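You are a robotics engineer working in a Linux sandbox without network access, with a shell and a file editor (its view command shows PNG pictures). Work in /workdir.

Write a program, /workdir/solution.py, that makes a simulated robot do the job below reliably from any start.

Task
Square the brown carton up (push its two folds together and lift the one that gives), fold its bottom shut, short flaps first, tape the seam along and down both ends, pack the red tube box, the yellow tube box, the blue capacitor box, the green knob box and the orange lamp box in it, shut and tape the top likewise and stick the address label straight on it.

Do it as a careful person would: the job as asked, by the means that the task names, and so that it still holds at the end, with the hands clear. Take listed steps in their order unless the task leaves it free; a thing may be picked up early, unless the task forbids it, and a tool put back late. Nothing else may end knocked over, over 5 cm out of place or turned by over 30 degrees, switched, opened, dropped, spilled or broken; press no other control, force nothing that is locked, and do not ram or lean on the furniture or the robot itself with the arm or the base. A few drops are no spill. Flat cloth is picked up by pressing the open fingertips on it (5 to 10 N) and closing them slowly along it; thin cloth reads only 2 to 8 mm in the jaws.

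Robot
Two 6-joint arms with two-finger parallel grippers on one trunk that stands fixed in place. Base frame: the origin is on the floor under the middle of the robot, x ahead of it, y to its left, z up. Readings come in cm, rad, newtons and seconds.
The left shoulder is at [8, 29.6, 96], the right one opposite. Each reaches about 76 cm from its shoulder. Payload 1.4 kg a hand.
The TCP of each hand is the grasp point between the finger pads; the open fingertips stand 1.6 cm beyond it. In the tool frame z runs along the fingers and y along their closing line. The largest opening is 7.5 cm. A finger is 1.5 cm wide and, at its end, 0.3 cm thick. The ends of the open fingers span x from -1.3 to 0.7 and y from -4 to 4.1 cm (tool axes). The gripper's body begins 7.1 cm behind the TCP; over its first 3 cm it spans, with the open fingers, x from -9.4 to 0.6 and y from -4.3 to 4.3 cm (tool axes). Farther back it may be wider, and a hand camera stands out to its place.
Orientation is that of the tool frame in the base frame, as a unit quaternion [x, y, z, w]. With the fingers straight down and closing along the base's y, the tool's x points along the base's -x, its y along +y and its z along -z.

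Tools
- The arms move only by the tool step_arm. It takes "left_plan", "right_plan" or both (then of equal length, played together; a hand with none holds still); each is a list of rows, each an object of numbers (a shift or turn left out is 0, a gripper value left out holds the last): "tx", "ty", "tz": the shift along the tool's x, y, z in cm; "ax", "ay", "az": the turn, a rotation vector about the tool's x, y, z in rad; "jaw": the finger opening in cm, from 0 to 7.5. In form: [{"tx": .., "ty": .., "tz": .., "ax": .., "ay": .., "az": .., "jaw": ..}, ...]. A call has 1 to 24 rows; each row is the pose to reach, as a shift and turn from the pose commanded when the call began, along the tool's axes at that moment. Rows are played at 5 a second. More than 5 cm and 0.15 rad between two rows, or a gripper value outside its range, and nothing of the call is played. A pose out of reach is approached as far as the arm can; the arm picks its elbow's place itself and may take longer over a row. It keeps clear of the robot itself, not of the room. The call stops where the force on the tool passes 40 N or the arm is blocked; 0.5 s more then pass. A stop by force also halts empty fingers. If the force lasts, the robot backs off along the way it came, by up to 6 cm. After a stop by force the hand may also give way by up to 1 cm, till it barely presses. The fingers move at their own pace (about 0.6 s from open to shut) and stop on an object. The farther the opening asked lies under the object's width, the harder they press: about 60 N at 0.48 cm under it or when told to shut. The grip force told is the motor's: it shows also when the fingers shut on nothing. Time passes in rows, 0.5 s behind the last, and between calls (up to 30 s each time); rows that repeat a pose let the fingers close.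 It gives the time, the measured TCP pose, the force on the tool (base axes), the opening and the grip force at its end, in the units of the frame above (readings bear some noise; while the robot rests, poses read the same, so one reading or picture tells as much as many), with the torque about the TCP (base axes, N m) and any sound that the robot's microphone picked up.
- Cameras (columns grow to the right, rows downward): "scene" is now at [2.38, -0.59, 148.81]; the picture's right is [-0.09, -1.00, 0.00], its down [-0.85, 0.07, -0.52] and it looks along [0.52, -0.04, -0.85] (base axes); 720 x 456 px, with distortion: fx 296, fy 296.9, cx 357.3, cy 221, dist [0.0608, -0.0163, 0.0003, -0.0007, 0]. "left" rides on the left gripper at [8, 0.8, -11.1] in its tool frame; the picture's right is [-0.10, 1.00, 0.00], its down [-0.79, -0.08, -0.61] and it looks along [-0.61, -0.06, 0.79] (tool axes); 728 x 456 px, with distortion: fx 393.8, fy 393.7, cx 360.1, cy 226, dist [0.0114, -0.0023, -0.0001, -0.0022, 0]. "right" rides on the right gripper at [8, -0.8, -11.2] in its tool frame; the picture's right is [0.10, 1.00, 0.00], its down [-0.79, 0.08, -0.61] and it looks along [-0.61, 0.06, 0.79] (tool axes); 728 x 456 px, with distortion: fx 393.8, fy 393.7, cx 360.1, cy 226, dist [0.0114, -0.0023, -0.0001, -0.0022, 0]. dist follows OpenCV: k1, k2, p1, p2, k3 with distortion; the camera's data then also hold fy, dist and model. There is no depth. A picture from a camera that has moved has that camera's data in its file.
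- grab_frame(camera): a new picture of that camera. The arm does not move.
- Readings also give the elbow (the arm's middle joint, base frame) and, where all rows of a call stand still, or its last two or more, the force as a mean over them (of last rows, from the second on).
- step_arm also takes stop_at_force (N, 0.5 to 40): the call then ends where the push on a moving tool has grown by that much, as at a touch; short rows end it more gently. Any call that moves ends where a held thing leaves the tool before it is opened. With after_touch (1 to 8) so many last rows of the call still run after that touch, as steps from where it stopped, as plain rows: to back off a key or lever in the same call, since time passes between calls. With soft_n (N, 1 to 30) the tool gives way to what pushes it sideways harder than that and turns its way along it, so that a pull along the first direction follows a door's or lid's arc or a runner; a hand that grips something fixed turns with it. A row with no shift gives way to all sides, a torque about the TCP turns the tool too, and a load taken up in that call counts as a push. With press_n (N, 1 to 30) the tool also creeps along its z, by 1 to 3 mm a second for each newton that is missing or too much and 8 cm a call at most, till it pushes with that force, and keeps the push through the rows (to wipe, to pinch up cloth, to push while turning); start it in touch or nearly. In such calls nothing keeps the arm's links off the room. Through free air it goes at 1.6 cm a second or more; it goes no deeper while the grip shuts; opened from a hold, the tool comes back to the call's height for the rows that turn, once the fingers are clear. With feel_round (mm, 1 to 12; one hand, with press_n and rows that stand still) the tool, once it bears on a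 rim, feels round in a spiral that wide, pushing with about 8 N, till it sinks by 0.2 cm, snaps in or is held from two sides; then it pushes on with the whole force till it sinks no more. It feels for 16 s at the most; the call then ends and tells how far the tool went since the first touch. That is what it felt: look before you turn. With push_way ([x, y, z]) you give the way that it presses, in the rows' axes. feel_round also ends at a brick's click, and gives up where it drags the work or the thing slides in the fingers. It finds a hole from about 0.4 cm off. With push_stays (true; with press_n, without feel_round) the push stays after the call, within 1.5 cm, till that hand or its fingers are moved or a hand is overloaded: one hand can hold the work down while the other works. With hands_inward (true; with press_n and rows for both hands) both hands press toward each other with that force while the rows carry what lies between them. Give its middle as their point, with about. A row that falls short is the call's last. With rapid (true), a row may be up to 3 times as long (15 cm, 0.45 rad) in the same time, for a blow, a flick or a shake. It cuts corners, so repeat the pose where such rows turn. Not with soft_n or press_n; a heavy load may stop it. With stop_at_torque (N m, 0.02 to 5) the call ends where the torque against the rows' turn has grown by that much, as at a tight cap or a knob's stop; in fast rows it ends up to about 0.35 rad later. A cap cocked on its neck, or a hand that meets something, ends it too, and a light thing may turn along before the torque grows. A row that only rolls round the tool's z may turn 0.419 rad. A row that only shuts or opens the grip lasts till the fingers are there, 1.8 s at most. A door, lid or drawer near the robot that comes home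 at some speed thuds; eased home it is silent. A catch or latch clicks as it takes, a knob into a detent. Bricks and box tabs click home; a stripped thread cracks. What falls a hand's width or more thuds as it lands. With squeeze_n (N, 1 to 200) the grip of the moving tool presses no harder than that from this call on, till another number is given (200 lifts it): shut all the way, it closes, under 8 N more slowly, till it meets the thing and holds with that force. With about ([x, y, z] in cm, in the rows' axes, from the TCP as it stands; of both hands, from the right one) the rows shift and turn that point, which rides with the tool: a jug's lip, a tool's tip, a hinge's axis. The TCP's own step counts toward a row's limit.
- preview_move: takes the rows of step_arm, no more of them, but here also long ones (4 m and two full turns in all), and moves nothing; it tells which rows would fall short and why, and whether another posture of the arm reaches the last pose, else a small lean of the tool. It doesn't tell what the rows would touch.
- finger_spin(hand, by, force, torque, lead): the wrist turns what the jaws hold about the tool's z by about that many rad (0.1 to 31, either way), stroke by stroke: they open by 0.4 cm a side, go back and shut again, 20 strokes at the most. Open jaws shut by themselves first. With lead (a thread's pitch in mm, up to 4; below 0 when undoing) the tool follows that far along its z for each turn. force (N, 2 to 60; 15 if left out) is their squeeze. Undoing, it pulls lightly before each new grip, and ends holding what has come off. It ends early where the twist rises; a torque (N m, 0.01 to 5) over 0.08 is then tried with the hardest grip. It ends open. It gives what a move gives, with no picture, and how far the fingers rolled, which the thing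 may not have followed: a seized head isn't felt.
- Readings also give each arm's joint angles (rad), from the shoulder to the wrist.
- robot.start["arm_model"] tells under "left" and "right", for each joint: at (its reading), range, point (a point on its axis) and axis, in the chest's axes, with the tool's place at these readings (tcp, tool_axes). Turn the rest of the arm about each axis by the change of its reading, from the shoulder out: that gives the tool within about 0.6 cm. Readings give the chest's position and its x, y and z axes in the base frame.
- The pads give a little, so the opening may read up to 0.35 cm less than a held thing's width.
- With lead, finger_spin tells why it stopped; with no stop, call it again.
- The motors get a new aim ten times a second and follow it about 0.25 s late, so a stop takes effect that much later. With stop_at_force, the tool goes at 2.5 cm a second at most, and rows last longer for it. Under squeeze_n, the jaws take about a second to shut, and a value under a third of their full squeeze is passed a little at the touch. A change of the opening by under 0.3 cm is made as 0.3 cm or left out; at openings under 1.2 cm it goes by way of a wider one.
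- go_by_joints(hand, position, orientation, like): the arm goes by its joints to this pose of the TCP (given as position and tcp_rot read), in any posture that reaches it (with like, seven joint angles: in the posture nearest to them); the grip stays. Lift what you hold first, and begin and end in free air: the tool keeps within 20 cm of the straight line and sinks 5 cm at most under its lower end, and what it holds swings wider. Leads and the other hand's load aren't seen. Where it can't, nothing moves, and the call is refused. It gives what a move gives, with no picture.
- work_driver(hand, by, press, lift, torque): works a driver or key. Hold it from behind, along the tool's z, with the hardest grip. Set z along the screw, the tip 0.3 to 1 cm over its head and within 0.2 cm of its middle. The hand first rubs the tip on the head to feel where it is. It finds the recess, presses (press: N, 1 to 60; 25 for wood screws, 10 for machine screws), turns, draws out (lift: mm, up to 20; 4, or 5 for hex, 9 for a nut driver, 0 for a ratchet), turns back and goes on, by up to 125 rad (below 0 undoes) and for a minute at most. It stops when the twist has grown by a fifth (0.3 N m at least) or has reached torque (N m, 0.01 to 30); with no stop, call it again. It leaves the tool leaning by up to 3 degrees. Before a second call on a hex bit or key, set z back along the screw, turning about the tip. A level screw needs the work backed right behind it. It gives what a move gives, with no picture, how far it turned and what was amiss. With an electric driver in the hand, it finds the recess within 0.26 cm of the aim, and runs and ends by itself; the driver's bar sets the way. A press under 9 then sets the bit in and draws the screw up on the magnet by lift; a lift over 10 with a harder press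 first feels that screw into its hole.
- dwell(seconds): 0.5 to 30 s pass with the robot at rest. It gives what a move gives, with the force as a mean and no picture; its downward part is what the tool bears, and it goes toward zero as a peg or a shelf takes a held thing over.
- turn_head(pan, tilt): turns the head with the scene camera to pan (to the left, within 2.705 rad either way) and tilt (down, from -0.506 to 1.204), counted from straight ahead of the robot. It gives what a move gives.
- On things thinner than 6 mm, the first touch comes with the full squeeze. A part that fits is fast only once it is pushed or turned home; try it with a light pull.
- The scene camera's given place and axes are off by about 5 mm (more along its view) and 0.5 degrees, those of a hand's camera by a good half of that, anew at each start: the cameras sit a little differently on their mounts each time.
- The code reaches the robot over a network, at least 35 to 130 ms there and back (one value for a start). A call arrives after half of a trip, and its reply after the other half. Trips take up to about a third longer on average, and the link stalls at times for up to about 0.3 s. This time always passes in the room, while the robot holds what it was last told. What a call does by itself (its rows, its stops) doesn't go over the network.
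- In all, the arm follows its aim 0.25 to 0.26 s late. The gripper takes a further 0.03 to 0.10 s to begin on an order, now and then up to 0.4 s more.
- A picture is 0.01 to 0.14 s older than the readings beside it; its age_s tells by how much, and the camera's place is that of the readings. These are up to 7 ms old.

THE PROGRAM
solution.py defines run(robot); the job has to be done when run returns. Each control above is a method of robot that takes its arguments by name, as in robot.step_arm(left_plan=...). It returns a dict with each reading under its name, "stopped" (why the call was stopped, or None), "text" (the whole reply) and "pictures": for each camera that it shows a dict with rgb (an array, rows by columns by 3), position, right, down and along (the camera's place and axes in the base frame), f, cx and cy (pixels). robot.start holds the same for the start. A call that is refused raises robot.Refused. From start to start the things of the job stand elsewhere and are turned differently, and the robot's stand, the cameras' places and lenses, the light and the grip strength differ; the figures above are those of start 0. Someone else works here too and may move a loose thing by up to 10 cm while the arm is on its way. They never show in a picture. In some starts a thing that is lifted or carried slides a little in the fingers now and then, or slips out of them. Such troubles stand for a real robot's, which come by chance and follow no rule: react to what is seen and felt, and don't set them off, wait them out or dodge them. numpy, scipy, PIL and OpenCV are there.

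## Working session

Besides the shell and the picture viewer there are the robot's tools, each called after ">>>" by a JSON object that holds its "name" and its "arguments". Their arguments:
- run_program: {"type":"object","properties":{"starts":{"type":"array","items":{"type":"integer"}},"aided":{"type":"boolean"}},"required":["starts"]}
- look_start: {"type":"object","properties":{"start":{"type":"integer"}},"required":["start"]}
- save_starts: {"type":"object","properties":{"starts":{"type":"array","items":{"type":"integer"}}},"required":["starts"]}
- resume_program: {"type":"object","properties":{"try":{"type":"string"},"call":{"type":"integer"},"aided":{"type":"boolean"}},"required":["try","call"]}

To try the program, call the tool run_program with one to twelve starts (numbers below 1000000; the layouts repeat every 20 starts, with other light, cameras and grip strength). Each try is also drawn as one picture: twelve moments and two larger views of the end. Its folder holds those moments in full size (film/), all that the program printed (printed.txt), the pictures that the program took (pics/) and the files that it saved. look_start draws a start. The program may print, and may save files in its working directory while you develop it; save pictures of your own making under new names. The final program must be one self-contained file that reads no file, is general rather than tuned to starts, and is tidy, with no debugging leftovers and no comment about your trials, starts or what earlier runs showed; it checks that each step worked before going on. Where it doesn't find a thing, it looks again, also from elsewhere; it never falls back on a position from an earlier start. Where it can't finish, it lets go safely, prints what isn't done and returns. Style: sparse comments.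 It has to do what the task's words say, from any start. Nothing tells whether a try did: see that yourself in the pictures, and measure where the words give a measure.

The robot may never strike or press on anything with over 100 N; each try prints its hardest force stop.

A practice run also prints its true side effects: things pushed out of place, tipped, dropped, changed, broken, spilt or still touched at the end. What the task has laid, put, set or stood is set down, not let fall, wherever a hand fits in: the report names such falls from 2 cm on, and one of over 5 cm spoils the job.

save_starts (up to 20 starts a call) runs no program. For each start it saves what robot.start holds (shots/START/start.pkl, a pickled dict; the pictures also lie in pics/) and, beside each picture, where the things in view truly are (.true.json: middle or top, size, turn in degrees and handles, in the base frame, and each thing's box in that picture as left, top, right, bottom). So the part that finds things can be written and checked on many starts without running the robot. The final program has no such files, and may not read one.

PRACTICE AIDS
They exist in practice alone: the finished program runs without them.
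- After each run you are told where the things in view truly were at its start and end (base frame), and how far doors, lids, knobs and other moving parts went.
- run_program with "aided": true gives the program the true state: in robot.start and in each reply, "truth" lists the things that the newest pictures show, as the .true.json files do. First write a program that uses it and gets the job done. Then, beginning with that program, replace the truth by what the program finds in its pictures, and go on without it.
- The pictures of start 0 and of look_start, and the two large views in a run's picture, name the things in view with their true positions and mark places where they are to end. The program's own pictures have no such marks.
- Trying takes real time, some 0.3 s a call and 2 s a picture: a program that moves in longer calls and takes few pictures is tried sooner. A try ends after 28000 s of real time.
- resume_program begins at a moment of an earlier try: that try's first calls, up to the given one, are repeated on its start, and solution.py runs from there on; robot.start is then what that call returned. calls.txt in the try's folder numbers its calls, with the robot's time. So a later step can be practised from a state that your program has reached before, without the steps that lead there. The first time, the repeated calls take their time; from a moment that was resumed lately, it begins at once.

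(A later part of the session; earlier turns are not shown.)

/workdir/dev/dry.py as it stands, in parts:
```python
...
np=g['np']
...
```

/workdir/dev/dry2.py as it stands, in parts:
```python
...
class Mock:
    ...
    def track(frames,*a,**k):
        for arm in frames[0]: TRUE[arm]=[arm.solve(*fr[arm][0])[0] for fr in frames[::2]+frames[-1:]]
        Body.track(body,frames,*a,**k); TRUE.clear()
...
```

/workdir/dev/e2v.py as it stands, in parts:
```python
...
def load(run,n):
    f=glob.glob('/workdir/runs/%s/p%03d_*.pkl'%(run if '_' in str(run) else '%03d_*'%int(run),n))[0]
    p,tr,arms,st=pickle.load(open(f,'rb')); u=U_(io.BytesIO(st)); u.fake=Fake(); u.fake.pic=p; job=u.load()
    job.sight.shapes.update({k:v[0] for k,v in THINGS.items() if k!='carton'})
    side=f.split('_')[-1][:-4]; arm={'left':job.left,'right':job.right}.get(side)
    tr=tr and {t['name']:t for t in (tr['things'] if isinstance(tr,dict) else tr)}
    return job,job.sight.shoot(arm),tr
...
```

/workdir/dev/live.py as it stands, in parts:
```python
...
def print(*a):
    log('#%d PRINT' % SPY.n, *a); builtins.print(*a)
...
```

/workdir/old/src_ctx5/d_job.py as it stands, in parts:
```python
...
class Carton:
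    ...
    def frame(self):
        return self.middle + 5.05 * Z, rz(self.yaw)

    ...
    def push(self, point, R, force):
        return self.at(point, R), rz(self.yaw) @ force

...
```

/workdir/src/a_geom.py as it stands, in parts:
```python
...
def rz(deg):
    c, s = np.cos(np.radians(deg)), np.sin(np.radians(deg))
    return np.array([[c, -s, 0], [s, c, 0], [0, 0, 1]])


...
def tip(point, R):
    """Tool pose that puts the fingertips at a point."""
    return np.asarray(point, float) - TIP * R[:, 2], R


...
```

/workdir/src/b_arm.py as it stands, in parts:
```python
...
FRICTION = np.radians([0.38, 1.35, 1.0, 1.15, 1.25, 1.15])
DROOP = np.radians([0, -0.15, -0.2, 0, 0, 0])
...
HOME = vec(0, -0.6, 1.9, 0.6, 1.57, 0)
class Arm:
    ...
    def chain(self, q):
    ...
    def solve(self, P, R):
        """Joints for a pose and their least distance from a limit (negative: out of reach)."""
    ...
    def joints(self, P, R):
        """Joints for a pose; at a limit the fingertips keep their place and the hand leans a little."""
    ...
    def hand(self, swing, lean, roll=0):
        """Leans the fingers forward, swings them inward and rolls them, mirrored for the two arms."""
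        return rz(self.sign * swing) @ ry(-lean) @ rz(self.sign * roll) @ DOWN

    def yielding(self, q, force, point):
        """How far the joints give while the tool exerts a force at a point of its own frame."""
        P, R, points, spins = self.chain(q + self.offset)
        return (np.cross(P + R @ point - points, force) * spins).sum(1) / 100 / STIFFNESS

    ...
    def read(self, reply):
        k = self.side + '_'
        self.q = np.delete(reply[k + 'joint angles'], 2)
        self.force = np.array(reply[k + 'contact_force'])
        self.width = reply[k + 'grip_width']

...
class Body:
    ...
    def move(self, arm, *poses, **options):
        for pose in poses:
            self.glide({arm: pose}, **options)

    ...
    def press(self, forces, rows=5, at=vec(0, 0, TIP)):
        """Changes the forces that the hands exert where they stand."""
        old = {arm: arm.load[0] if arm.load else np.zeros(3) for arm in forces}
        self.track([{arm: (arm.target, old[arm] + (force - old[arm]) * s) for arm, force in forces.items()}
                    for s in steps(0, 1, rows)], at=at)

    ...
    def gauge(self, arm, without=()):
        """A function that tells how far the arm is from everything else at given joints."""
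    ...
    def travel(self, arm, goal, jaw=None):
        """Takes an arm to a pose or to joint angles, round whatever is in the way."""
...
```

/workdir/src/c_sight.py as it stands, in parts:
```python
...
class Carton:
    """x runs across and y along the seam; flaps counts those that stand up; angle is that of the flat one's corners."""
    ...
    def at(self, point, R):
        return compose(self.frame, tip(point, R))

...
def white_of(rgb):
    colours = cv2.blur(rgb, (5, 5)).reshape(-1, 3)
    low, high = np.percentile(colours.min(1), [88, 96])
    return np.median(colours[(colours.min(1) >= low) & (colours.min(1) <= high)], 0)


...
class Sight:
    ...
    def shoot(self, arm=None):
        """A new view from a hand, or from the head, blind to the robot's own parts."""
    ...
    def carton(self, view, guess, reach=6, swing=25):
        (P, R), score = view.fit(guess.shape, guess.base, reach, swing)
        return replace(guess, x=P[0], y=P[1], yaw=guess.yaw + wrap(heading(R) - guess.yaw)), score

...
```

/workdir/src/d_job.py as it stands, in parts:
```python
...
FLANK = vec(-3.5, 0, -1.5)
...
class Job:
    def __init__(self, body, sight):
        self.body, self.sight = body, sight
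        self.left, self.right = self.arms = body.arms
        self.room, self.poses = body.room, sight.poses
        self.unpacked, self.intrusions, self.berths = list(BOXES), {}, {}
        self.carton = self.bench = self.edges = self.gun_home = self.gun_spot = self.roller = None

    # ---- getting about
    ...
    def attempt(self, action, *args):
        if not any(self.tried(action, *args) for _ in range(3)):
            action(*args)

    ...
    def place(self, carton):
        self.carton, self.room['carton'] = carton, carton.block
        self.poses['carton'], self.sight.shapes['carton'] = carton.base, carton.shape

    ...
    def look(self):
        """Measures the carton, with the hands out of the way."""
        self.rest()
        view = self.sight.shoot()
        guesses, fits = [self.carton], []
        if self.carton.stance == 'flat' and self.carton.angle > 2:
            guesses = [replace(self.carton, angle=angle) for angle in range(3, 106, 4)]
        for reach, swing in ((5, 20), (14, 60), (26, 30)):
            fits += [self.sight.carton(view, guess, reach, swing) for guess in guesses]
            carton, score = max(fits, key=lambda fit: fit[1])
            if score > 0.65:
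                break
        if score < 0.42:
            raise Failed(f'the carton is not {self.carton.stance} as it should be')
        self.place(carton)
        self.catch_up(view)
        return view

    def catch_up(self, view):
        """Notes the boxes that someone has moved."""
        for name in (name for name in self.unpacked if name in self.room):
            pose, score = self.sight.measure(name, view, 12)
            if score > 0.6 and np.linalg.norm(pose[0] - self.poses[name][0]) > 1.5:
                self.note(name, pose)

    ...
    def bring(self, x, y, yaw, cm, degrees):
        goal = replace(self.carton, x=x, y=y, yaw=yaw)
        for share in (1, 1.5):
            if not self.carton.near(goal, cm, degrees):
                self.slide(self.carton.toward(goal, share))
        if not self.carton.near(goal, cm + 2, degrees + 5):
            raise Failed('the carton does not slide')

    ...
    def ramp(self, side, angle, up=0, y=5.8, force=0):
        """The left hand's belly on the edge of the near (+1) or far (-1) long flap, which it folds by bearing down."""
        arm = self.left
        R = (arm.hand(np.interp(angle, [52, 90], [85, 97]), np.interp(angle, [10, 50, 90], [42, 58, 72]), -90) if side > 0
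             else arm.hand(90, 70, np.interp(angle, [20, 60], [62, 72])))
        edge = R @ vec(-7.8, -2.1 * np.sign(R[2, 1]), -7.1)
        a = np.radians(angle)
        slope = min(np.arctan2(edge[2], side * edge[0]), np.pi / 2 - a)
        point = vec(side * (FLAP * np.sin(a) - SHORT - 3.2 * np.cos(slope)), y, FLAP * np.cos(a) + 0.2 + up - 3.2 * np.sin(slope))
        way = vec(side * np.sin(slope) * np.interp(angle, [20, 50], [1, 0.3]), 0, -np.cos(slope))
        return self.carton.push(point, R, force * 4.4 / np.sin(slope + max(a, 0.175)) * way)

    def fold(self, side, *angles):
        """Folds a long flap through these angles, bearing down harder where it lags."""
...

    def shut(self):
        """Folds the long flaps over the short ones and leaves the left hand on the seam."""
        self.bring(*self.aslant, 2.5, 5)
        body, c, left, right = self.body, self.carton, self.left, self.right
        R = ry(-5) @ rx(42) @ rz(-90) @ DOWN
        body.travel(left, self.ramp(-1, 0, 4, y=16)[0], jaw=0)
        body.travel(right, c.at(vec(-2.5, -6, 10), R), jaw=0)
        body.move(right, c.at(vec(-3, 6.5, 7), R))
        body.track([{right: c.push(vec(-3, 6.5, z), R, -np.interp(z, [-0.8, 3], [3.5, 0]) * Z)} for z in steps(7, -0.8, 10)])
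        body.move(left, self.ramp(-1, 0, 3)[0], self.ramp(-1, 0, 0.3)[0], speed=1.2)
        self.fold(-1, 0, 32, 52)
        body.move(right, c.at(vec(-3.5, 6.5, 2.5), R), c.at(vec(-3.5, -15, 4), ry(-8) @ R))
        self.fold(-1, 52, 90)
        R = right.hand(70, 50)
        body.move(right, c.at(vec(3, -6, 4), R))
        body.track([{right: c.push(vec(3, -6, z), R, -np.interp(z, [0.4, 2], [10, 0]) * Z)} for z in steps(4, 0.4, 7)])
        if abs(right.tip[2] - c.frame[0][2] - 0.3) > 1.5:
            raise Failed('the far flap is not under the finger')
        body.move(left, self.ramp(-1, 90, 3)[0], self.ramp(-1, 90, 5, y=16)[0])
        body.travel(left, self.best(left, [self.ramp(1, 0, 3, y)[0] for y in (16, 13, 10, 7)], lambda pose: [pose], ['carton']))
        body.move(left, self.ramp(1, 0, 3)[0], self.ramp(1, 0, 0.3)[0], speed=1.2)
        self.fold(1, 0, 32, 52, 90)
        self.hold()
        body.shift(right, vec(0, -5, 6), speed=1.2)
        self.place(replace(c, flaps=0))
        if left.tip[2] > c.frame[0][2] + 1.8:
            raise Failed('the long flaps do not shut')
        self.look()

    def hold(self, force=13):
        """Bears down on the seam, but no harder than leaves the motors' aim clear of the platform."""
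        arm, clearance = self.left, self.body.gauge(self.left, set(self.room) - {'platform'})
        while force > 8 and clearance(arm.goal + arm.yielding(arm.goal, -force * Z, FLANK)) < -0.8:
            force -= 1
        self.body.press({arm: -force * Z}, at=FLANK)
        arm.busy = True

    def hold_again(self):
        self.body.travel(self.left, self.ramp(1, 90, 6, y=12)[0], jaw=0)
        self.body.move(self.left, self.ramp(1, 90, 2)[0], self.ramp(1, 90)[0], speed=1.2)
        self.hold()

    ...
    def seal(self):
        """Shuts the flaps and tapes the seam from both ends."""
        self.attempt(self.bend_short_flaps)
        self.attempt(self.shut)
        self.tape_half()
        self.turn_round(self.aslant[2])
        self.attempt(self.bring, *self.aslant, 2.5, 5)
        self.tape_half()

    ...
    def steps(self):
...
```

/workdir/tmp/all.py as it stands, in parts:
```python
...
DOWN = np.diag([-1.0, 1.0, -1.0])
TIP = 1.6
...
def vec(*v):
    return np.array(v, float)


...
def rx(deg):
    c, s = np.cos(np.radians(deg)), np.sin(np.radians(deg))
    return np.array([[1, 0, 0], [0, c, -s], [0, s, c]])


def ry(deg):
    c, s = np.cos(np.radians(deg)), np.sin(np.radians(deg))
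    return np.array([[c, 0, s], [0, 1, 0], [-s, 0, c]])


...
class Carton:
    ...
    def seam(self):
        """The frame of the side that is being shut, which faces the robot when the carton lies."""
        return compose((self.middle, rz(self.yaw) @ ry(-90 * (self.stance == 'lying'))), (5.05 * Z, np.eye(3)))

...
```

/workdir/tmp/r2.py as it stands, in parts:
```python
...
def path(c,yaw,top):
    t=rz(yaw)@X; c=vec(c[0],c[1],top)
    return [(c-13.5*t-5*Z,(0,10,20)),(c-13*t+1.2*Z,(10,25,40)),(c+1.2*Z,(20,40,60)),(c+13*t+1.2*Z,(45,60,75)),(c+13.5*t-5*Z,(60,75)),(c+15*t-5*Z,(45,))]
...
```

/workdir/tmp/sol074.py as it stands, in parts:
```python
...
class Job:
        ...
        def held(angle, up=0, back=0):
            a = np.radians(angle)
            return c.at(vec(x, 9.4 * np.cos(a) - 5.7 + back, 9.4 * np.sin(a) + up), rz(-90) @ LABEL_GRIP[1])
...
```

```bash
cd /workdir && ls runs/086_start401/pics/*.png | tail -22 | xargs -n1 basename | tr '\n' ' '; echo; ls runs/086_start415/pics/*.png | tail -14 | xargs -n1 basename| tr '\n' ' '; cat tmp/q24.py
```

```text
581_scene.png 584_left.png 591_scene.png 603_left.png 626_right.png 647_scene.png 660_scene.png 673_scene.png 710_scene.png 722_scene.png 723_scene.png 758_scene.png 764_right.png 774_right.png 805_right.png 815_right.png 846_right.png 856_right.png 886_right.png 897_right.png 927_right.png 938_right.png 
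630_right.png 651_scene.png 664_scene.png 677_scene.png 688_scene.png 723_scene.png 736_scene.png 747_scene.png 762_scene.png 775_scene.png 786_scene.png 801_scene.png 814_scene.png 825_scene.png exec(open('/workdir/dev/e2v.py').read())
import json
from PIL import Image
job,v,tr=load('079_start13',769)
for a in job.arms: a.q=HOME.copy(); a.offset[:]=0; a.bias[:]=0; a.width=7.5; a.goal=HOME.copy(); a.busy=False; a.held=a.held[:0]
b,left,right=job.body,job.left,job.right
for d in sorted(glob.glob('runs/083_start*')):
    fs=sorted(glob.glob(d+'/pics/*_scene.json'),key=lambda f:int(os.path.basename(f).split('_')[0]))
    if len(fs)<10: continue
    p=json.load(open(fs[-1])); p['rgb']=np.array(Image.open(fs[-1][:-4]+'png').convert('RGB'))
    cam=job.sight.cameras[None]; cam.skew[:]=0; cam.white=white_of(p['rgb']); b.robot.pic=p
    w=job.sight.shoot()
    c,sc=job.sight.carton(w,Carton('upright',38,-6,19),14,40)
    job.place(c)
    for k in list(job.room):
        if k not in ('platform','mast','table','carton'): del job.room[k]
    left.width=6; right.width=0; left.goal=HOME; right.goal=HOME
    H=job.flank(left,[c],-2.5,(62,55,45)); left.goal=left.joints(*c.at(vec(-2,LONG+0.2,-2.5),H))
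    lanes=LABEL_PLACE+vec(0,-2.4,2.4)
    opts=[(swing,lean) for lean in (8,15,25) for swing in (0,-20,20,70)]
    way=lambda o:[c.at(point,right.hand(*o)) for point in cuboid(lanes,[-5,8],[0.3])]
    o=job.best(right,opts,way,['carton'])
    q,room=right.solve(*c.at(vec(lanes[0],-5,0.3),right.hand(*o)))
    print(d[-3:],np.array([c.x,c.y,c.yaw,sc]),o,round(job.rate(right,way(o),['carton']),2),'q',q,'room',round(room,2),'clear',round(b.gauge(right,['carton'])(q),1))
    CS=globals().setdefault('CS',{}); CS[d[-3:]]=c
    G=right.hand(*o)
    lq=left.goal.copy(); left.goal=lq+left.yielding(lq,rz(c.yaw)@(-2*Y),vec(0,0,TIP))
    out=[]
    for lane in lanes:
        q=right.joints(*c.at(vec(lane,5.6,0.3),G)); aim=q+right.yielding(q,rz(c.yaw)@vec(0,3,-6),vec(0,0,TIP))
        g=b.gauge(right,['carton','table','platform']); out+=[g(q),g(aim)]
    pr,rr=right.balls(aim); pl,rl=left.balls(left.goal); D=np.linalg.norm(pr[:,None]-pl,axis=2)-rr[:,None]-rl
    i,j=np.unravel_index(D.argmin(),D.shape)
    print('    H x',H[:,0],'z',H[:,2],np.array(out),i,j,right.pose(aim)[0]-right.pose(q)[0])
pickle.dump({k:(c.x,c.y,c.yaw) for k,c in CS.items()},open('tmp/cs.pkl','wb'))
```

```bash
cd /workdir && grep -n grab_frame runs/086_start401/calls.txt | tail -20 | awk '{printf "%s ", $1}'; echo; grep -n grab_frame runs/086_start415/calls.txt | tail -14 | awk '{printf "%s ", $1}'; echo; python3 - <<'E'
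import cv2,numpy as np
def sheet(run,names,out):
    ims=[]
    for n in names:
        im=cv2.imread(f'runs/{run}/pics/{n}.png')
        if 'scene' in n: im=cv2.resize(im[110:330,240:500],None,fx=1.6,fy=1.6,interpolation=cv2.INTER_CUBIC)
        else: im=cv2.resize(im,(416,352))
        im=(255*(im/255.)**0.75).astype(np.uint8)
        cv2.putText(im,n,(4,18),0,0.6,(255,255,255),2); ims.append(im)
    ims+=[ims[0]*0]*(-len(ims)%4)
    return np.vstack([np.hstack(ims[k:k+4]) for k in range(0,len(ims),4)])
a=sheet('086_start401',['660_scene','673_scene','710_scene','722_scene','723_scene','758_scene','764_right','774_right'],0)
b=sheet('086_start415',['677_scene','688_scene','723_scene','736_scene','747_scene','762_scene','775_scene','825_scene'],0)
cv2.imwrite('tmp/f1.png',a); cv2.imwrite('tmp/f2.png',b)
E
```

```text
543:543 555:555 578:578 598:598 611:611 624:624 660:660 672:672 673:673 707:707 713:713 723:723 753:753 763:763 793:793 803:803 833:833 843:843 873:873 883:883 
582:582 602:602 615:615 628:628 639:639 673:673 686:686 697:697 712:712 725:725 736:736 751:751 764:764 775:775 
```

View /workdir/tmp/f1.png

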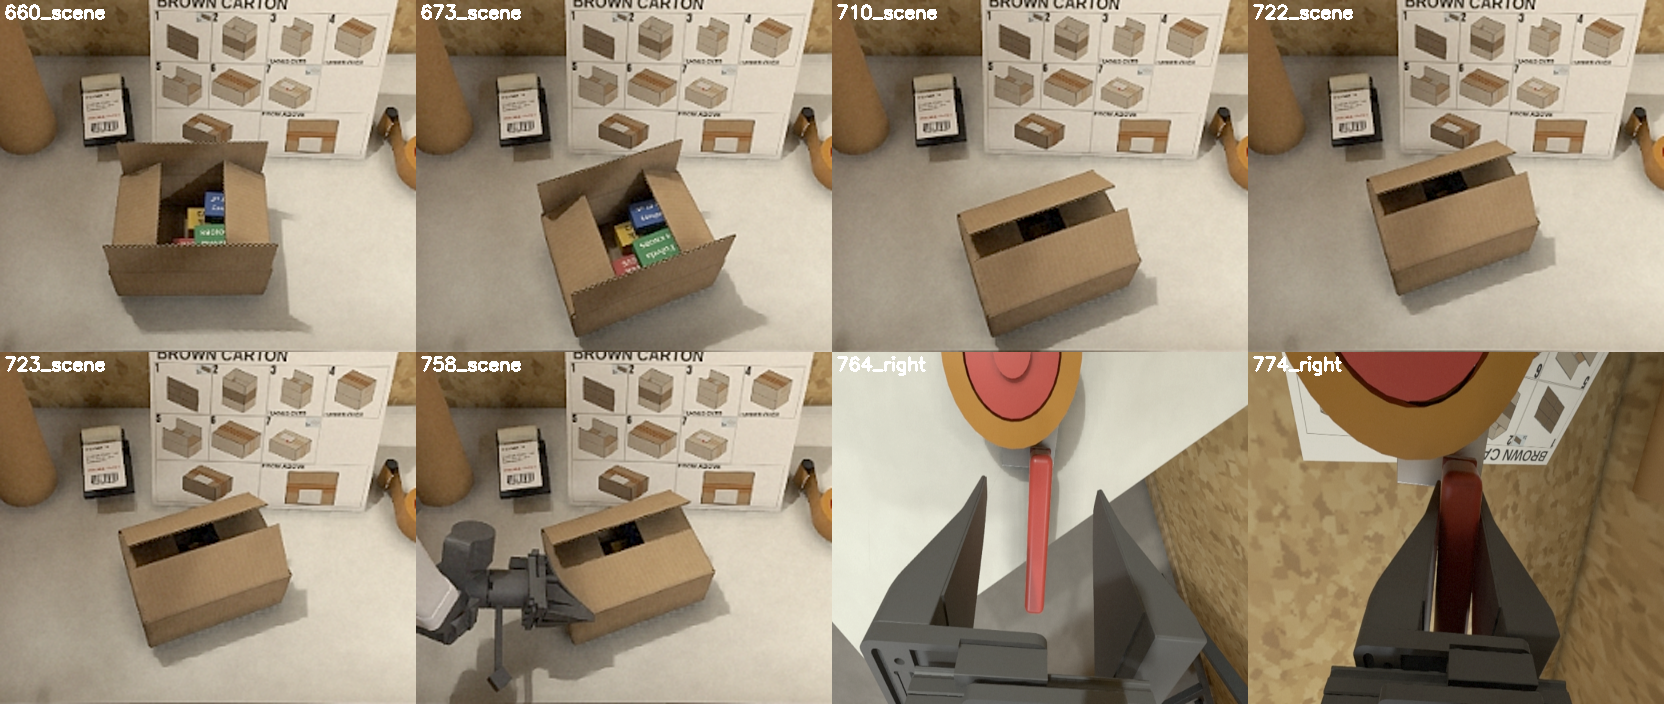

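View /workdir/tmp/f2.png

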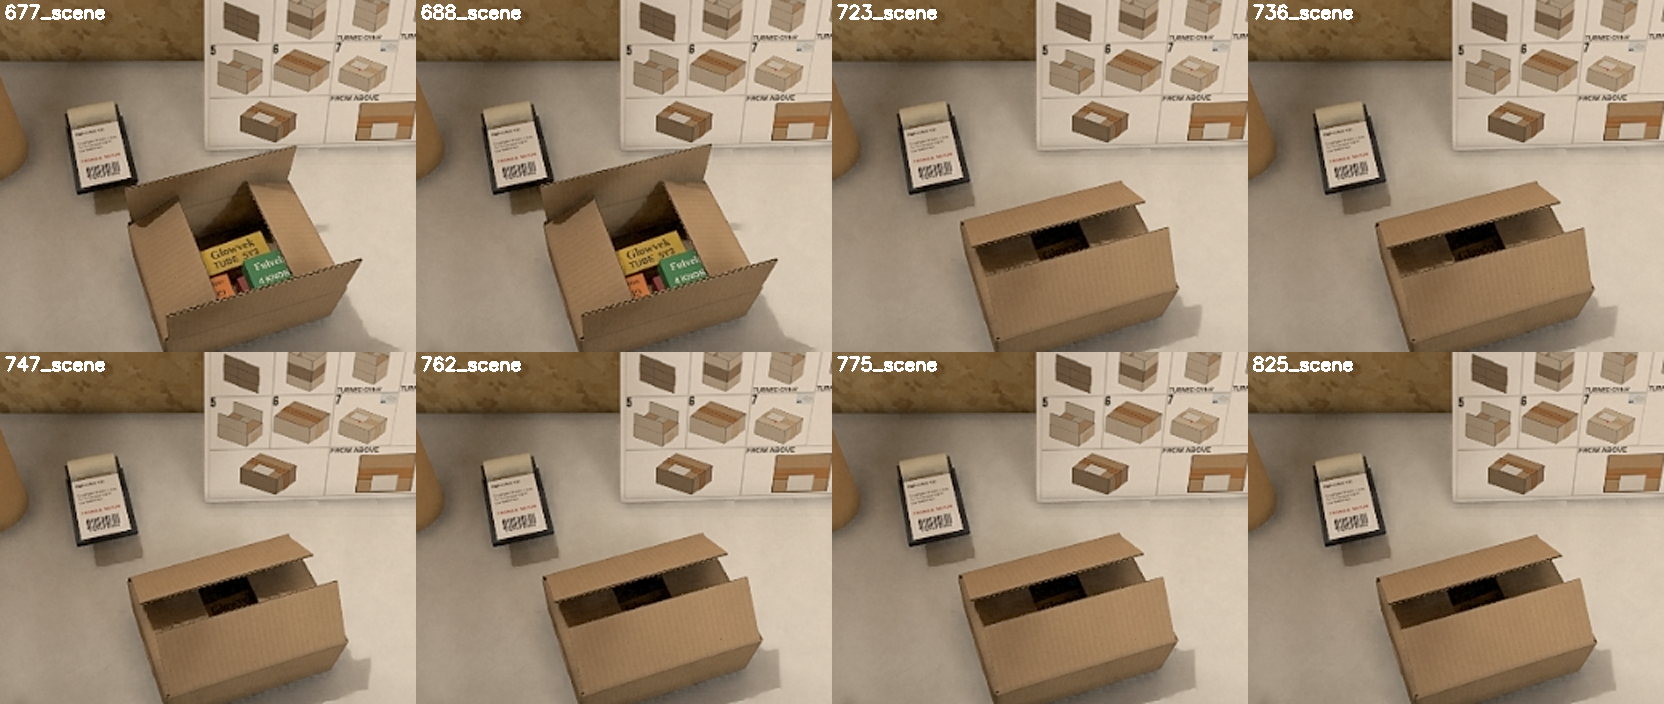

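```bash
cd /workdir && cat dev/e2v.py; sed -n '/def carton(/,/^    def flat_carton/p' src/c_sight.py; sed -n '/def fit(/,/^    def taped/p' src/c_sight.py;  sed -n '/def agreement(/,/^    def /p' src/c_sight.py; cat > tmp/q25.py <<'E'
exec(open('/workdir/dev/e2v.py').read())
import json
from PIL import Image
job,v,tr=load('079_start13',769)
for a in job.arms: a.q=HOME.copy(); a.offset[:]=0; a.bias[:]=0; a.width=7.5; a.goal=HOME.copy(); a.busy=False; a.held=a.held[:0]
b,left,right=job.body,job.left,job.right
def view(f):
    p=json.load(open(f[:-3]+'json')); p['rgb']=np.array(Image.open(f).convert('RGB'))
    cam=job.sight.cameras[None]; cam.skew[:]=0; cam.white=white_of(p['rgb']); b.robot.pic=p
    for a in job.arms: a.q=HOME.copy(); a.goal=HOME.copy()
    return job.sight.shoot()
if __name__=='__main__':
  for run,ns in (('086_start401',(660,673,710,722)),('086_start415',(664,677,688,723,747))):
    for n in ns:
        w=view(f'runs/{run}/pics/{n}_scene.png')
        out=[]
        for fl in (2,0):
            c,sc=job.sight.carton(w,Carton('upright',37,-4,12,fl),8,30); out.append(np.array([fl,c.x,c.y,c.yaw,sc]))
        print(run[-3:],n,*out)
  for k in list(job.room):
    if k not in ('platform','mast','table','carton'): del job.room[k]
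  left.width=right.width=0
  for x in (33,34,35,36,37,38):
    for yaw in (14,19,24):
        job.place(Carton('upright',x,-4,yaw,2)); c=job.carton
        right.goal=right.joints(*c.at(vec(3,-6,0.4),right.hand(70,50)))
        o=[]
        for a,f in ((82,1.3),(86,1.3),(90,0),(90,1.3),(90,2.5)):
            pose,F=job.ramp(1,a,force=f); q=left.joints(*pose); aim=q+left.yielding(q,F,vec(0,0,TIP))+FRICTION*np.sign(q-left.joints(*job.ramp(1,a-4)[0]))+DROOP
            o.append(b.gauge(left,['carton','table'])(aim))
        print(x,yaw,np.array(o),'other hand',round(b.gauge(left,['carton','table','platform'])(aim),1))
E
time python3 tmp/q25.py
```

```text
"""offline access to pictures saved by the live harness"""
import glob,pickle,sys,io,os
exec(''.join(open(f).read() for f in sorted(glob.glob('/workdir/src/[a-d]_*.py'))))
np.set_printoptions(precision=2, suppress=True, linewidth=170)
class Fake:
    Refused=RuntimeError
    def grab_frame(s,camera): return {'pictures':{camera:s.pic}}
class U_(pickle.Unpickler):
    def persistent_load(s,k): return s.fake if k=='spy' else globals()[k]
def load(run,n):
    f=glob.glob('/workdir/runs/%s/p%03d_*.pkl'%(run if '_' in str(run) else '%03d_*'%int(run),n))[0]
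    p,tr,arms,st=pickle.load(open(f,'rb')); u=U_(io.BytesIO(st)); u.fake=Fake(); u.fake.pic=p; job=u.load()
    job.sight.shapes.update({k:v[0] for k,v in THINGS.items() if k!='carton'})
    side=f.split('_')[-1][:-4]; arm={'left':job.left,'right':job.right}.get(side)
    tr=tr and {t['name']:t for t in (tr['things'] if isinstance(tr,dict) else tr)}
    return job,job.sight.shoot(arm),tr
def bgr(v,shade=True):
    im=np.ascontiguousarray(v.rgb[:,:,::-1]).copy()
    if shade: im[v.clear==0]=im[v.clear==0]*0.7+np.array([60,0,0])
    return im
def draw(im,v,shape,pose,col=(0,255,0)):
    for t,c in shape:
        p,n,_=v.outline(placed(pose,c),160)
        for u in v.pixels(p): cv2.circle(im,tuple(np.int32(u+.5)),1,col,-1)
    return im
def sheet(ims,cols,name='/workdir/tmp/o.png',k=1):
    h,w=max(i.shape[0] for i in ims),max(i.shape[1] for i in ims)
    ims=[np.pad(i if i.ndim==3 else np.repeat(np.uint8(i*255)[...,None],3,2),((0,h-i.shape[0]),(0,w-i.shape[1]),(0,0))) for i in ims]
    ims+=[ims[0]*0]*(-len(ims)%cols)
    cv2.imwrite(name,cv2.resize(np.vstack([np.hstack(ims[i:i+cols]) for i in range(0,len(ims),cols)]),None,fx=k,fy=k,interpolation=cv2.INTER_AREA if k<1 else cv2.INTER_CUBIC))
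def vortho(v,O,A,B,ra,rb,s=30,g=1):
    a=np.arange(ra[0],ra[1],1/s); b=np.arange(rb[1],rb[0],-1/s)
    uv=v.pixels(np.array(O)+a[None,:,None]*np.array(A)+b[:,None,None]*np.array(B)).astype(np.float32)
    im=cv2.remap(np.ascontiguousarray(v.rgb[:,:,::-1]),uv[...,0],uv[...,1],cv2.INTER_CUBIC); im=(255*(im/255.)**0.7).astype(np.uint8)
    for x in range(int(ra[0]),int(ra[1]),g):
        for y in range(int(rb[0]),int(rb[1])+1,g): cv2.circle(im,(int((x-ra[0])*s),int((rb[1]-y)*s)),3 if x%(5*g)==0 and y%(5*g)==0 else 1,(0,0,255) if x==y==0 else (255,255,0),-1)
    return im
def truegun(tr):
    t=tr['red tape gun']; R=rz(t['yaw']); return np.array(t['centre'])+R@vec(3.8,1.05,0),R
    def carton(self, view, guess, reach=6, swing=25):
        (P, R), score = view.fit(guess.shape, guess.base, reach, swing)
        return replace(guess, x=P[0], y=P[1], yaw=guess.yaw + wrap(heading(R) - guess.yaw)), score

    def in_carton(self, name, view, carton):
        """Whether a view from above shows a box's colour in the open carton."""
        rim, room = (placed(carton.base, cuboid([-8, 8], [-11.6, 11.6], zs)) for zs in ([19], [1, 8]))
        found = view.map(name) * view.clear * view.cover(rim) * view.cover(room) > 0.9
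        if name == 'orange':  # so is card in deep shade
            found &= view.rgb[..., 0] > 0.35 * view.camera.white[0]
        return cv2.erode(found.astype(np.uint8), np.ones((3, 3))).sum() > 300

    def gun_grip(self, arm, grip):
        """The grip as it is now: the gun can slide and pitch between the pads."""
        view, pivot = self.shoot(arm), compose(arm.pose(), (0 * Z, grip[1].T))
        rng, mean, spread = np.random.default_rng(0), np.zeros(4), np.diag([0.7, 0.3, 1, 0.1]) ** 2
        for margin in np.geomspace(0.35, 0.05, 9):
            tries = rng.multivariate_normal(mean, spread, 1500)
            sides = GUN_EDGES - grip[0] + np.multiply.outer([-margin, margin], GUN_NORMALS)
            points = np.einsum('nij,sekj->sneki', turn(tries[:, 3:] * Y), sides) + tries[:, None, None, :3]
            pixels = view.pixels(placed(pivot, points))
            light, warmth = (4 * np.diff(view.sample(tint, pixels)[0], axis=0)[0].mean(-1) for tint in ('lit', 'ochre'))
            contrast = np.c_[light[:, 0], np.hypot(light, warmth)[:, 1:]]
            best = np.argsort(np.minimum(contrast, 0.5 + 0.2 * contrast).sum(1))[-60:]
            mean, spread = tries[best].mean(0), 1.5 * np.cov(tries[best].T)
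        if contrast[best].mean(0).min() < 0.1 or mean[3] < -0.1:
            return grip
        back = turn(-mean[3] * Y)
        return grip[0] - back @ (mean[:3] * vec(1, 0, 1)), back @ grip[1]
    def fit(self, shape, pose, reach, swing, step=1.2):
        """Shifts a pose in its xy plane by up to reach and turns it by up to swing; gives the best and its agreement."""
        radius = max(np.linalg.norm(corners[:, :2], axis=1).max() for _, corners in shape)
        while step > 0.04:
            line = np.linspace(-reach, reach, 2 * int(np.ceil(reach / step)) + 1)
            shifts = cuboid(line, line, [0]) @ pose[1].T
            turns = np.linspace(-swing, swing, 2 * int(np.ceil(np.radians(swing) * radius / step)) + 1)
            scores = np.array([self.agreement(shape, (pose[0], pose[1] @ rz(a)), shifts, 0.8 * step) for a in turns])
            k, n = np.unravel_index(scores.argmax(), scores.shape)
            pose = pose[0] + shifts[n], pose[1] @ rz(turns[k])
            reach, swing, step = 1.2 * step, min(swing, np.degrees(1.2 * step / radius)), 0.4 * step
        return pose, self.agreement(shape, pose)[0]

    def taped(self, frame, ys):
    def agreement(self, shape, pose, shifts=np.zeros((1, 3)), margin=0.5):
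        """How well a shape's outlines part their tints from the rest, for each shift of the pose: 1 at best."""
        outlines, contrasts = [(tint, *self.outline(placed(pose, corners))) for tint, corners in shape], []
        for tint, points, normals, own in outlines:
            across = normals * max(1.2, margin * self.lens[0, 0] / np.linalg.norm(points.mean(0) - self.pose[0]))
            free = np.ones(len(points), bool)
            for polygon in (polygon for same, _, _, polygon in outlines if same == tint and polygon is not own):
                free &= [cv2.pointPolygonTest(polygon, pixel, False) < 0 for pixel in (self.pixels(points) + across).tolist()]
            pixels = self.pixels(points[free] + shifts[:, None])
            (inner, outer), seen = self.sample(tint, np.array([pixels - across[free], pixels + across[free]]))
            contrasts.append((inner - outer) * seen.min(0))
        return np.hstack(contrasts).mean(1)

    def fit(self, shape, pose, reach, swing, step=1.2):
401 660 [ 2.   38.3  -0.45  0.82  0.71] [ 0.   38.36 -0.46  0.31  0.7 ]
401 673 [ 2.   35.2  -3.78 20.87  0.8 ] [ 0.   35.26 -3.96 20.28  0.71]
401 710 [ 2.   30.64 -5.68 20.73  0.5 ] [ 0.   35.3  -4.06 20.57  0.9 ]
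401 722 [ 2.   42.23 -2.07 16.43  0.44] [ 0.   41.96 -2.3  19.19  0.89]
415 664 [ 2.   35.84 -4.8   2.99  0.78] [ 0.   35.81 -4.97  2.1   0.64]
415 677 [ 2.   33.88 -5.83 17.23  0.82] [ 0.   33.8  -5.94 17.81  0.74]
415 688 [ 2.   33.88 -5.83 17.37  0.79] [ 0.   33.88 -5.83 17.37  0.73]
415 723 [ 2.   33.77 -5.86 16.73  0.46] [ 0.   33.91 -5.9  16.88  0.91]
415 747 [ 2.   33.33 -5.92 17.67  0.46] [ 0.   33.5  -5.94 17.67  0.9 ]
33 14 [ 0.69 -0.14  0.52 -0.37 -1.13] other hand 14.1
33 19 [ 0.66 -0.15  0.4  -0.41 -1.15] other hand 14.3
33 24 [ 0.55 -0.26  0.43 -0.5  -1.34] other hand 12.5
34 14 [ 0.74  0.06  0.97 -0.01 -0.96] other hand 14.1
34 19 [ 0.63 -0.18  0.43 -0.44 -1.2 ] other hand 14.6
34 24 [ 0.53 -0.27  0.42 -0.52 -1.36] other hand 13.4
35 14 [ 1.09  0.6   1.63  0.65 -0.28] other hand 14.1
35 19 [ 0.62 -0.14  0.76 -0.28 -1.23] other hand 14.6
35 24 [ 0.51 -0.29  0.42 -0.53 -1.4 ] other hand 14.3
36 14 [1.66 1.34 2.41 1.46 0.59] other hand 14.2
36 19 [ 0.85  0.28  1.34  0.28 -0.74] other hand 14.6
36 24 [ 0.49 -0.3   0.64 -0.49 -1.44] other hand 15.2
37 14 [2.37 2.18 3.26 2.34 1.51] other hand 14.2
37 19 [1.34 0.95 2.07 1.04 0.08] other hand 14.7
37 24 [ 0.63  0.    1.15 -0.03 -1.16] other hand 15.2
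38 14 [3.18 3.07 4.16 3.26 2.46] other hand 14.2
38 19 [2.01 1.76 2.9  1.9  0.99] other hand 14.7
38 24 [ 1.07  0.63  1.85  0.7  -0.37] other hand 15.2
real	0m2.596s
user	0m2.496s
sys	0m0.174s
```

```bash
cd /workdir && cat dev/mk.sh dev/ed.py; sed -n 1,60p dev/dry2.py | cut -c1-170; grep -n "def tip" -A4 src/a_geom.py; grep -n "LONG" src/c_sight.py src/a_geom.py | head -3; cat > tmp/q26.py <<'E'
src=open('/workdir/tmp/q25.py').read().split("if __name__")[0]; exec(src)
for k in list(job.room):
    if k not in ('platform','mast','table','carton'): del job.room[k]
left.width=right.width=0
for x,y,yaw in ((33,-6,17),(33.9,-5.8,17.3),(35.2,-3.8,20.9),(35,-3,24),(37,-3,19),(37,-5,19),(38,-3,24),(39.5,-3,19)):
    job.place(Carton('upright',x,y,yaw,2)); c=job.carton
    for ex in (0,4,8,12,16):
        o=[]
        pose,F=job.ramp(1,90,force=2.5); T=pose[0]+TIP*pose[1][:,2]
        pose=tip(T,rz(-ex)@pose[1]); q,room=left.solve(*pose)
        g=b.gauge(left,['carton','table'])
        print(x,y,yaw,ex,'room',round(np.degrees(room)),np.array([g(q),g(q+left.yielding(q,F*1.3/2.5,vec(0,0,TIP))),g(q+left.yielding(q,F,vec(0,0,TIP))),g(q+left.yielding(q,-13*Z,FLANK)),g(q+left.yielding(q,-18*Z,FLANK))]),'wrist',left.chain(q)[2][4])
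E
python3 tmp/q26.py
```

```text
#!/bin/bash
# mk.sh [-f] | [script-lines|file.py [snapfile]]
cd /workdir
if [ "$1" == "-f" ]; then cat src/[a-e]_*.py > solution.py
else { cat src/[a-d]_*.py dev/live.py; if [ -n "$2" ]; then echo "SNAP='$(base64 -w0 $2)'"; else echo SNAP=None; fi
 if [ -f "$1" ]; then cat $1; elif [ -n "$1" ]; then echo "def script(job):"; echo "    $1"; fi; } > solution.py; fi
python3 -m py_compile solution.py
def sub(f,*pairs):
    f='/workdir/src/'+{'a':'a_geom','b':'b_arm','c':'c_sight','d':'d_job','e':'e_run'}[f]+'.py'; s=open(f).read()
    for p in pairs:
        if len(p)==3:
            a=s.index(p[0]); b=s.index(p[1],a); s=s[:a]+p[2]+s[b:]
        else:
            assert s.count(p[0])==1,(s.count(p[0]),p[0]); s=s.replace(*p)
    open(f,'w').write(s)
"""offline dry run of the whole job on layouts: python3 dev/dry2.py 0 8 ..."""
import os,sys,traceback,pickle,time,glob
src=''.join(open(f).read() for f in sorted(glob.glob('/workdir/src/[a-e]_*.py')))
open('/workdir/tmp/all.py','w').write(src); exec(compile(src,'/workdir/tmp/all.py','exec'))
np.set_printoptions(precision=1,suppress=True,linewidth=170)
LAY=pickle.load(open('/workdir/tmp/lay0.pkl','rb'))
FIX={8:((54,-23,3),(-20,-5)),15:((59,-24,1),(-15,-5)),12:(None,(-5,-5)),1:((64,-13,-3),(-10,-5))}
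NM={'red':'red tube box','yellow':'yellow tube box','blue':'blue capacitor box','green':'green knob box','orange':'orange lamp box'}
SEEN=set()
def layout(s):
    card,sh,T=LAY[s]; c,h=FIX.get(s,(None,None))
    if c: card=vec(c[0],c[1],74),rz(c[2])
    if h: sh=vec(*h,0)
    P={'card':card,'table':(vec(63.2,-2.3,74)+sh,rz(0)),'gun':(vec(57,-41.6,76.9)+sh,rz(10)),'paper':(vec(74,38.8,74)+sh,rz(0))}
    for k,n in {**NM,'label':'address label','carton':'brown carton'}.items(): P[k]=np.array(T[n]['centre']),rz(T[n]['yaw']+90)
    return P
SKIP=('drive','track','glide','move','shift','travel','joints','<listcomp>','<dictcomp>','<genexpr>','<lambda>','press','jaws','fold','roll','attempt','tried','rest')
def where():
    st=[x for x in traceback.extract_stack() if x.filename.endswith('all.py') and x.name not in SKIP]
    return '%s/%s:%d'%(st[-2].name[:7] if len(st)>1 else '',st[-1].name,st[-1].lineno)
class Mock:
    Refused=RuntimeError
    def __getattr__(s,k): return lambda **kw:s.start
def one(s,verbose):
    P=layout(s); worst={}; near={}; rows=[0]; ev=[]
    robot=Mock(); robot.start=pickle.load(open(f'/workdir/shots/{s}/start.pkl','rb')); body=Body(robot); body.note=lambda r:r
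    def drive(aims,jaws=None,**o):
        b=body; rows[0]+=max(map(len,aims.values())); b.heard+='rip'; f=where()
        for a,w in (jaws or {}).items():
            a.width=w
            if 'squeeze_n' in o: a.width=2.1 if 'lift_gun' in f else BOXES[last[0]][1]-.1 if '/pick' in f else 0
        for a,qs in aims.items():
            if np.abs(qs[-1]-a.aim).max()<1e-9 and not jaws: continue
            room=b.room; o_=b.left if a is b.right else b.right
            loaded=a.load is not None and np.any(a.load[0]); off=qs[-1]-a.goal
            pts=[q-off*(k/len(qs) if loaded else 0) for k,q in enumerate(qs)][::2]+[a.goal] if not loaded else [a.goal]
            pts=TRUE.pop(a,pts)
            for name in [k for k in room if k not in('carton','far','low') and not (k==last[0] and f.split('/')[1][:5] in('reach','pick:','lift_','strok','stick','peel_',
                b.room={name:room[name]} if name!='arm' else {'far':(np.ones(3)*999,np.eye(3),np.ones(3))}
                if name!='arm': o_.balls=lambda q:(np.full((1,3),999.),np.ones(1))
                c=b.gauge(a); o_.__dict__.pop('balls',None)
                d=c(a.goal) if name=='arm' and len(aims)>1 else min(map(c,pts))
                if d<(0.5 if name!='table' else -3 if len(a.held) else -0.6):
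                    k=(f,a.side[0],name); near[k]=min(d,near.get(k,9))
            b.room=room
        for a in aims: a.q=a.goal.copy(); a.aim=aims[a][-1]
    TRUE={}
    def track(frames,*a,**k):
        for arm in frames[0]: TRUE[arm]=[arm.solve(*fr[arm][0])[0] for fr in frames[::2]+frames[-1:]]
        Body.track(body,frames,*a,**k); TRUE.clear()
    body.drive=drive; body.track=track; body.wait=body.settle=body.realign=lambda *a,**k:None
    for arm in body.arms:
        def joints(P,R,arm=arm):
            q,room=arm.solve(P,R)
            if room<0.04:
                k=(arm.side[0],where()); j=np.argmin(np.minimum(q-LIMITS[:,0],LIMITS[:,1]-q))+1
                if k not in worst or room<worst[k][0]: worst[k]=(room,j,P.round())
            return Arm.joints(arm,P,R)
        arm.joints=joints
    sight=Sight(body); last=[None]
67:def tip(point, R):
68-    """Tool pose that puts the fingertips at a point."""
69-    return np.asarray(point, float) - TIP * R[:, 2], R
70-
71-
src/c_sight.py:5:LONG, SHORT, FLAP = 12.2, 8.6, 8.5
src/c_sight.py:49:        return compose(self.frame, (-LONG * Y, rx(90)))
src/c_sight.py:58:            parts = [cuboid([-13.5 if self.flaps else -5.1, 13.5], [-LONG, LONG], [0, 2 * SHORT])]
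33 -6 17 0 room 21 [ 0.35 -0.56 -1.38 -0.97 -1.43] wrist [29.46 16.47 90.3 ]
33 -6 17 4 room 26 [ 0.36 -0.52 -1.32 -0.88 -1.32] wrist [30.71 16.33 90.3 ]
33 -6 17 8 room 30 [ 0.6  -0.43 -1.33 -0.85 -1.29] wrist [31.94 16.11 90.3 ]
33 -6 17 12 room 29 [ 1.09  0.02 -0.99 -0.82 -1.35] wrist [33.15 15.8  90.3 ]
33 -6 17 16 room 25 [ 1.76  0.72 -0.2  -0.37 -1.2 ] wrist [34.34 15.41 90.3 ]
33.9 -5.8 17.3 0 room 23 [ 0.36 -0.57 -1.4  -0.99 -1.46] wrist [30.25 16.65 90.3 ]
33.9 -5.8 17.3 4 room 28 [ 0.58 -0.47 -1.35 -0.91 -1.37] wrist [31.49 16.52 90.3 ]
33.9 -5.8 17.3 8 room 31 [ 1.02 -0.05 -1.08 -0.86 -1.35] wrist [32.72 16.3  90.3 ]
33.9 -5.8 17.3 12 room 28 [ 1.64  0.6  -0.35 -0.46 -1.25] wrist [33.94 16.   90.3 ]
33.9 -5.8 17.3 16 room 25 [ 2.4   1.4   0.55  0.23 -0.62] wrist [35.13 15.62 90.3 ]
35.2 -3.8 20.9 0 room 21 [ 0.42 -0.54 -1.34 -0.92 -1.36] wrist [30.14 18.37 90.3 ]
35.2 -3.8 20.9 4 room 26 [ 0.7  -0.33 -1.27 -0.84 -1.26] wrist [31.39 18.32 90.3 ]
35.2 -3.8 20.9 8 room 29 [ 1.16  0.14 -0.85 -0.7  -1.24] wrist [32.64 18.19 90.3 ]
35.2 -3.8 20.9 12 room 28 [ 1.79  0.8  -0.12 -0.24 -1.02] wrist [33.87 17.96 90.3 ]
35.2 -3.8 20.9 16 room 25 [ 2.53  1.58  0.75  0.44 -0.38] wrist [35.08 17.65 90.3 ]
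35 -3 24 0 room 16 [ 0.35 -0.54 -1.34 -0.94 -1.38] wrist [28.75 18.87 90.3 ]
35 -3 24 4 room 22 [ 0.37 -0.49 -1.25 -0.81 -1.22] wrist [30.   18.89 90.3 ]
35 -3 24 8 room 25 [ 0.59 -0.38 -1.22 -0.75 -1.14] wrist [31.25 18.82 90.3 ]
35 -3 24 12 room 28 [ 1.02  0.02 -0.94 -0.7  -1.15] wrist [32.49 18.66 90.3 ]
35 -3 24 16 room 27 [ 1.62  0.64 -0.27 -0.34 -1.07] wrist [33.72 18.42 90.3 ]
37 -3 19 0 room 28 [ 1.65  0.62 -0.36 -0.41 -1.18] wrist [32.68 19.33 90.3 ]
37 -3 19 4 room 31 [ 2.28  1.31  0.41  0.21 -0.61] wrist [33.93 19.24 90.3 ]
37 -3 19 8 room 28 [3.   2.08 1.25 0.93 0.12] wrist [35.17 19.06 90.3 ]
37 -3 19 12 room 25 [3.8  2.92 2.16 1.73 0.93] wrist [36.39 18.79 90.3 ]
37 -3 19 16 room 22 [4.66 3.82 3.12 2.6  1.83] wrist [37.59 18.45 90.3 ]
37 -5 19 0 room 28 [ 1.65  0.53 -0.53 -0.63 -1.5 ] wrist [32.68 17.33 90.3 ]
37 -5 19 4 room 33 [ 2.28  1.23  0.28  0.06 -0.82] wrist [33.93 17.24 90.3 ]
37 -5 19 8 room 31 [ 3.    2.02  1.14  0.82 -0.03] wrist [35.17 17.06 90.3 ]
37 -5 19 12 room 27 [3.8  2.86 2.05 1.64 0.82] wrist [36.39 16.79 90.3 ]
37 -5 19 16 room 24 [4.66 3.77 3.02 2.52 1.72] wrist [37.59 16.45 90.3 ]
38 -3 24 0 room 23 [ 1.45  0.3  -0.79 -0.8  -1.58] wrist [31.75 18.87 90.3 ]
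38 -3 24 4 room 29 [ 1.99  0.94 -0.04 -0.19 -1.05] wrist [33.   18.89 90.3 ]
38 -3 24 8 room 32 [ 2.64  1.66  0.76  0.5  -0.34] wrist [34.25 18.82 90.3 ]
38 -3 24 12 room 29 [3.36 2.44 1.61 1.26 0.44] wrist [35.49 18.66 90.3 ]
38 -3 24 16 room 26 [4.16 3.28 2.51 2.07 1.27] wrist [36.72 18.42 90.3 ]
39.5 -3 19 0 room 33 [3.75 2.79 1.92 1.58 0.74] wrist [35.18 19.33 90.3 ]
39.5 -3 19 4 room 30 [4.48 3.57 2.76 2.36 1.54] wrist [36.43 19.24 90.3 ]
39.5 -3 19 8 room 27 [5.27 4.4  3.65 3.18 2.38] wrist [37.67 19.06 90.3 ]
39.5 -3 19 12 room 24 [6.12 5.29 4.58 4.05 3.27] wrist [38.89 18.79 90.3 ]
39.5 -3 19 16 room 21 [7.02 6.23 5.58 4.98 4.22] wrist [40.09 18.45 90.3 ]
```

```bash
cd /workdir && cp -r src old/src_086 && python3 - <<'E'
import sys; sys.path.insert(0,'dev'); from ed import sub
sub('d',
("        self.carton = self.bench = self.edges = self.gun_home = self.gun_spot = self.roller = None\n",
 "        self.carton = self.bench = self.edges = self.gun_home = self.gun_spot = self.roller = self.swing = self.creased = None\n"),
("""            guesses = [replace(self.carton, angle=angle) for angle in range(3, 106, 4)]
""","""            guesses = [replace(self.carton, angle=angle) for angle in range(3, 106, 4)]
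        elif self.carton.flaps == 2:  # folded flaps spring back only part of the way
            guesses.append(replace(self.carton, flaps=0))
"""),
("""        self.place(carton)
        self.catch_up(view)
""","""        self.place(replace(carton, flaps=self.carton.flaps))
        self.catch_up(view)
"""),
("np.interp(angle, [52, 90], [85, 97]), np.interp(angle, [10, 50, 90], [42, 58, 72]), -90) if side > 0\n             else arm.hand(90, 70,",
 "np.interp(angle, [52, 90], [85, self.swing]), np.interp(angle, [10, 50, 90], [42, 58, 72]), -90)\n             if side > 0 else arm.hand(90, 70,"),
("    def shut(self):\n","        if abs(right.tip[2] - c.frame[0][2] - 0.3) > 1.5:\n",
'''    def fold_far_flap(self):
        """The right hand keeps a short flap down till the far one is over it."""
        body, c, left, right = self.body, self.carton, self.left, self.right
        R = ry(-5) @ rx(42) @ rz(-90) @ DOWN
        body.travel(left, self.ramp(-1, 0, 4, y=16)[0], jaw=0)
        if not self.creased:
            body.travel(right, c.at(vec(-2.5, -6, 10), R), jaw=0)
            body.move(right, c.at(vec(-3, 6.5, 7), R))
            body.track([{right: c.push(vec(-3, 6.5, z), R, -np.interp(z, [-0.8, 3], [3.5, 0]) * Z)} for z in steps(7, -0.8, 10)])
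        body.move(left, self.ramp(-1, 0, 3)[0], self.ramp(-1, 0, 0.3)[0], speed=1.2)
        self.fold(-1, 0, 32, 52)
        if not self.creased:
            body.move(right, c.at(vec(-3.5, 6.5, 2.5), R), c.at(vec(-3.5, -15, 4), ry(-8) @ R))
        self.fold(-1, 52, 90)

    def shut(self):
        """Folds the long flaps over the short ones and leaves the left hand on the seam."""
        self.bring(*self.aslant, 2.5, 5)
        self.choose_swing()
        self.fold_far_flap()
        body, c, left, right = self.body, self.carton, self.left, self.right
        R = right.hand(70, 50)
        if self.creased:
            body.travel(right, c.at(vec(3, -6, 11), R), jaw=0)
        self.creased = True
        body.move(right, c.at(vec(3, -6, 4), R))
        body.track([{right: c.push(vec(3, -6, z), R, -np.interp(z, [0.4, 2], [10, 0]) * Z)} for z in steps(4, 0.4, 7)])
'''),
("    def hold(self, force=13):\n","        self.body.travel(self.left, self.ramp(1, 90, 6, y=12)[0], jaw=0)\n",
'''    def platform_gap(self, q, force):
        """Distance of the left arm's aim from the platform as it bears down, truly or as the robot reckons it."""
        arm, clearance = self.left, self.body.gauge(self.left, set(self.room) - {'platform'})
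        aim = q + arm.yielding(q, -force * Z, FLANK)
        return min(clearance(aim), clearance(aim - arm.offset))

    def choose_swing(self):
        """Sets how far the left hand turns on the seam, so that its camera stays off the platform."""
        for swing in range(97, 114, 4):
            self.swing = swing
            if self.platform_gap(self.left.solve(*self.ramp(1, 90)[0])[0], 13) > -0.2:
                break

    def hold(self, force=13):
        """Bears down on the seam, but no harder than leaves the motors' aim clear of the platform."""
        while force > 8 and self.platform_gap(self.left.goal, force) < -0.8:
            force -= 1
        self.body.press({self.left: -force * Z}, at=FLANK)
        self.left.busy = True

    def hold_again(self):
        self.choose_swing()
'''),
("""        self.attempt(self.bend_short_flaps)
        self.attempt(self.shut)
""","""        self.creased = False
        self.attempt(self.bend_short_flaps)
        self.attempt(self.shut)
"""))
E
awk 'length>132' src/d_job.py; (python3 dev/dry2.py 1 > tmp/d1.txt 2>&1 &  python3 dev/dry2.py 15 > tmp/d2.txt 2>&1; wait); cut -c1-600 tmp/d1.txt tmp/d2.txt
```

```text
== 1 bench [41.  0.] gun(49,-49,55) EDGE 10.5 yel(25,38,90) gre(31,27,45) blu(32,39,90) red(43,39,0) sq 39.0 r[-3 -5.1 4.0] y[3 -5.1 4.0] b[-3 -6.5 7.0] g[3 -5.1 7.2] o[-3 2.2 7.0] gun(47,-47,10) lab y -14.3 rows 7285 19s 
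    lay_gun/relax:357 r gun -4.2; pick/reach_for:1059 l wall -0.0; pack_bo/pick:1393 r platform -0.0
== 15 bench [37. -5.] gun(46,-51,55) EDGE 8.5 ora(22,-56,0) gre(25,38,90) red(37,38,0) blu(31,-52,-90) yel(25,26,90) sq 33.5 r[-3 -5.1 4.0] y[3 -1.5 4.0] b[-3 6.5 3.0] g[-3 -5.1 7.2] o[-3 5.1 6.0] gun(42,-47,10) lab y -16.5 rows 7090 20s 
    IK l turn_bo/tumble:1305 -9 q4; IK l turn_bo/tumble:1307 -8 q6; IK l turn_bo/tumble:1308 -8 q6; IK r turn_bo/tumble:1308 -3 q4; IK r stand_u/tumble:1304 -2 q4; IK l stand_u/tumble:1305 -8 q6; IK l stand_u/tumble:1307 -8 q6; IK l stand_u/tumble:1308 -3 q4; lay_gun/relax:357 r gun -4.2
```

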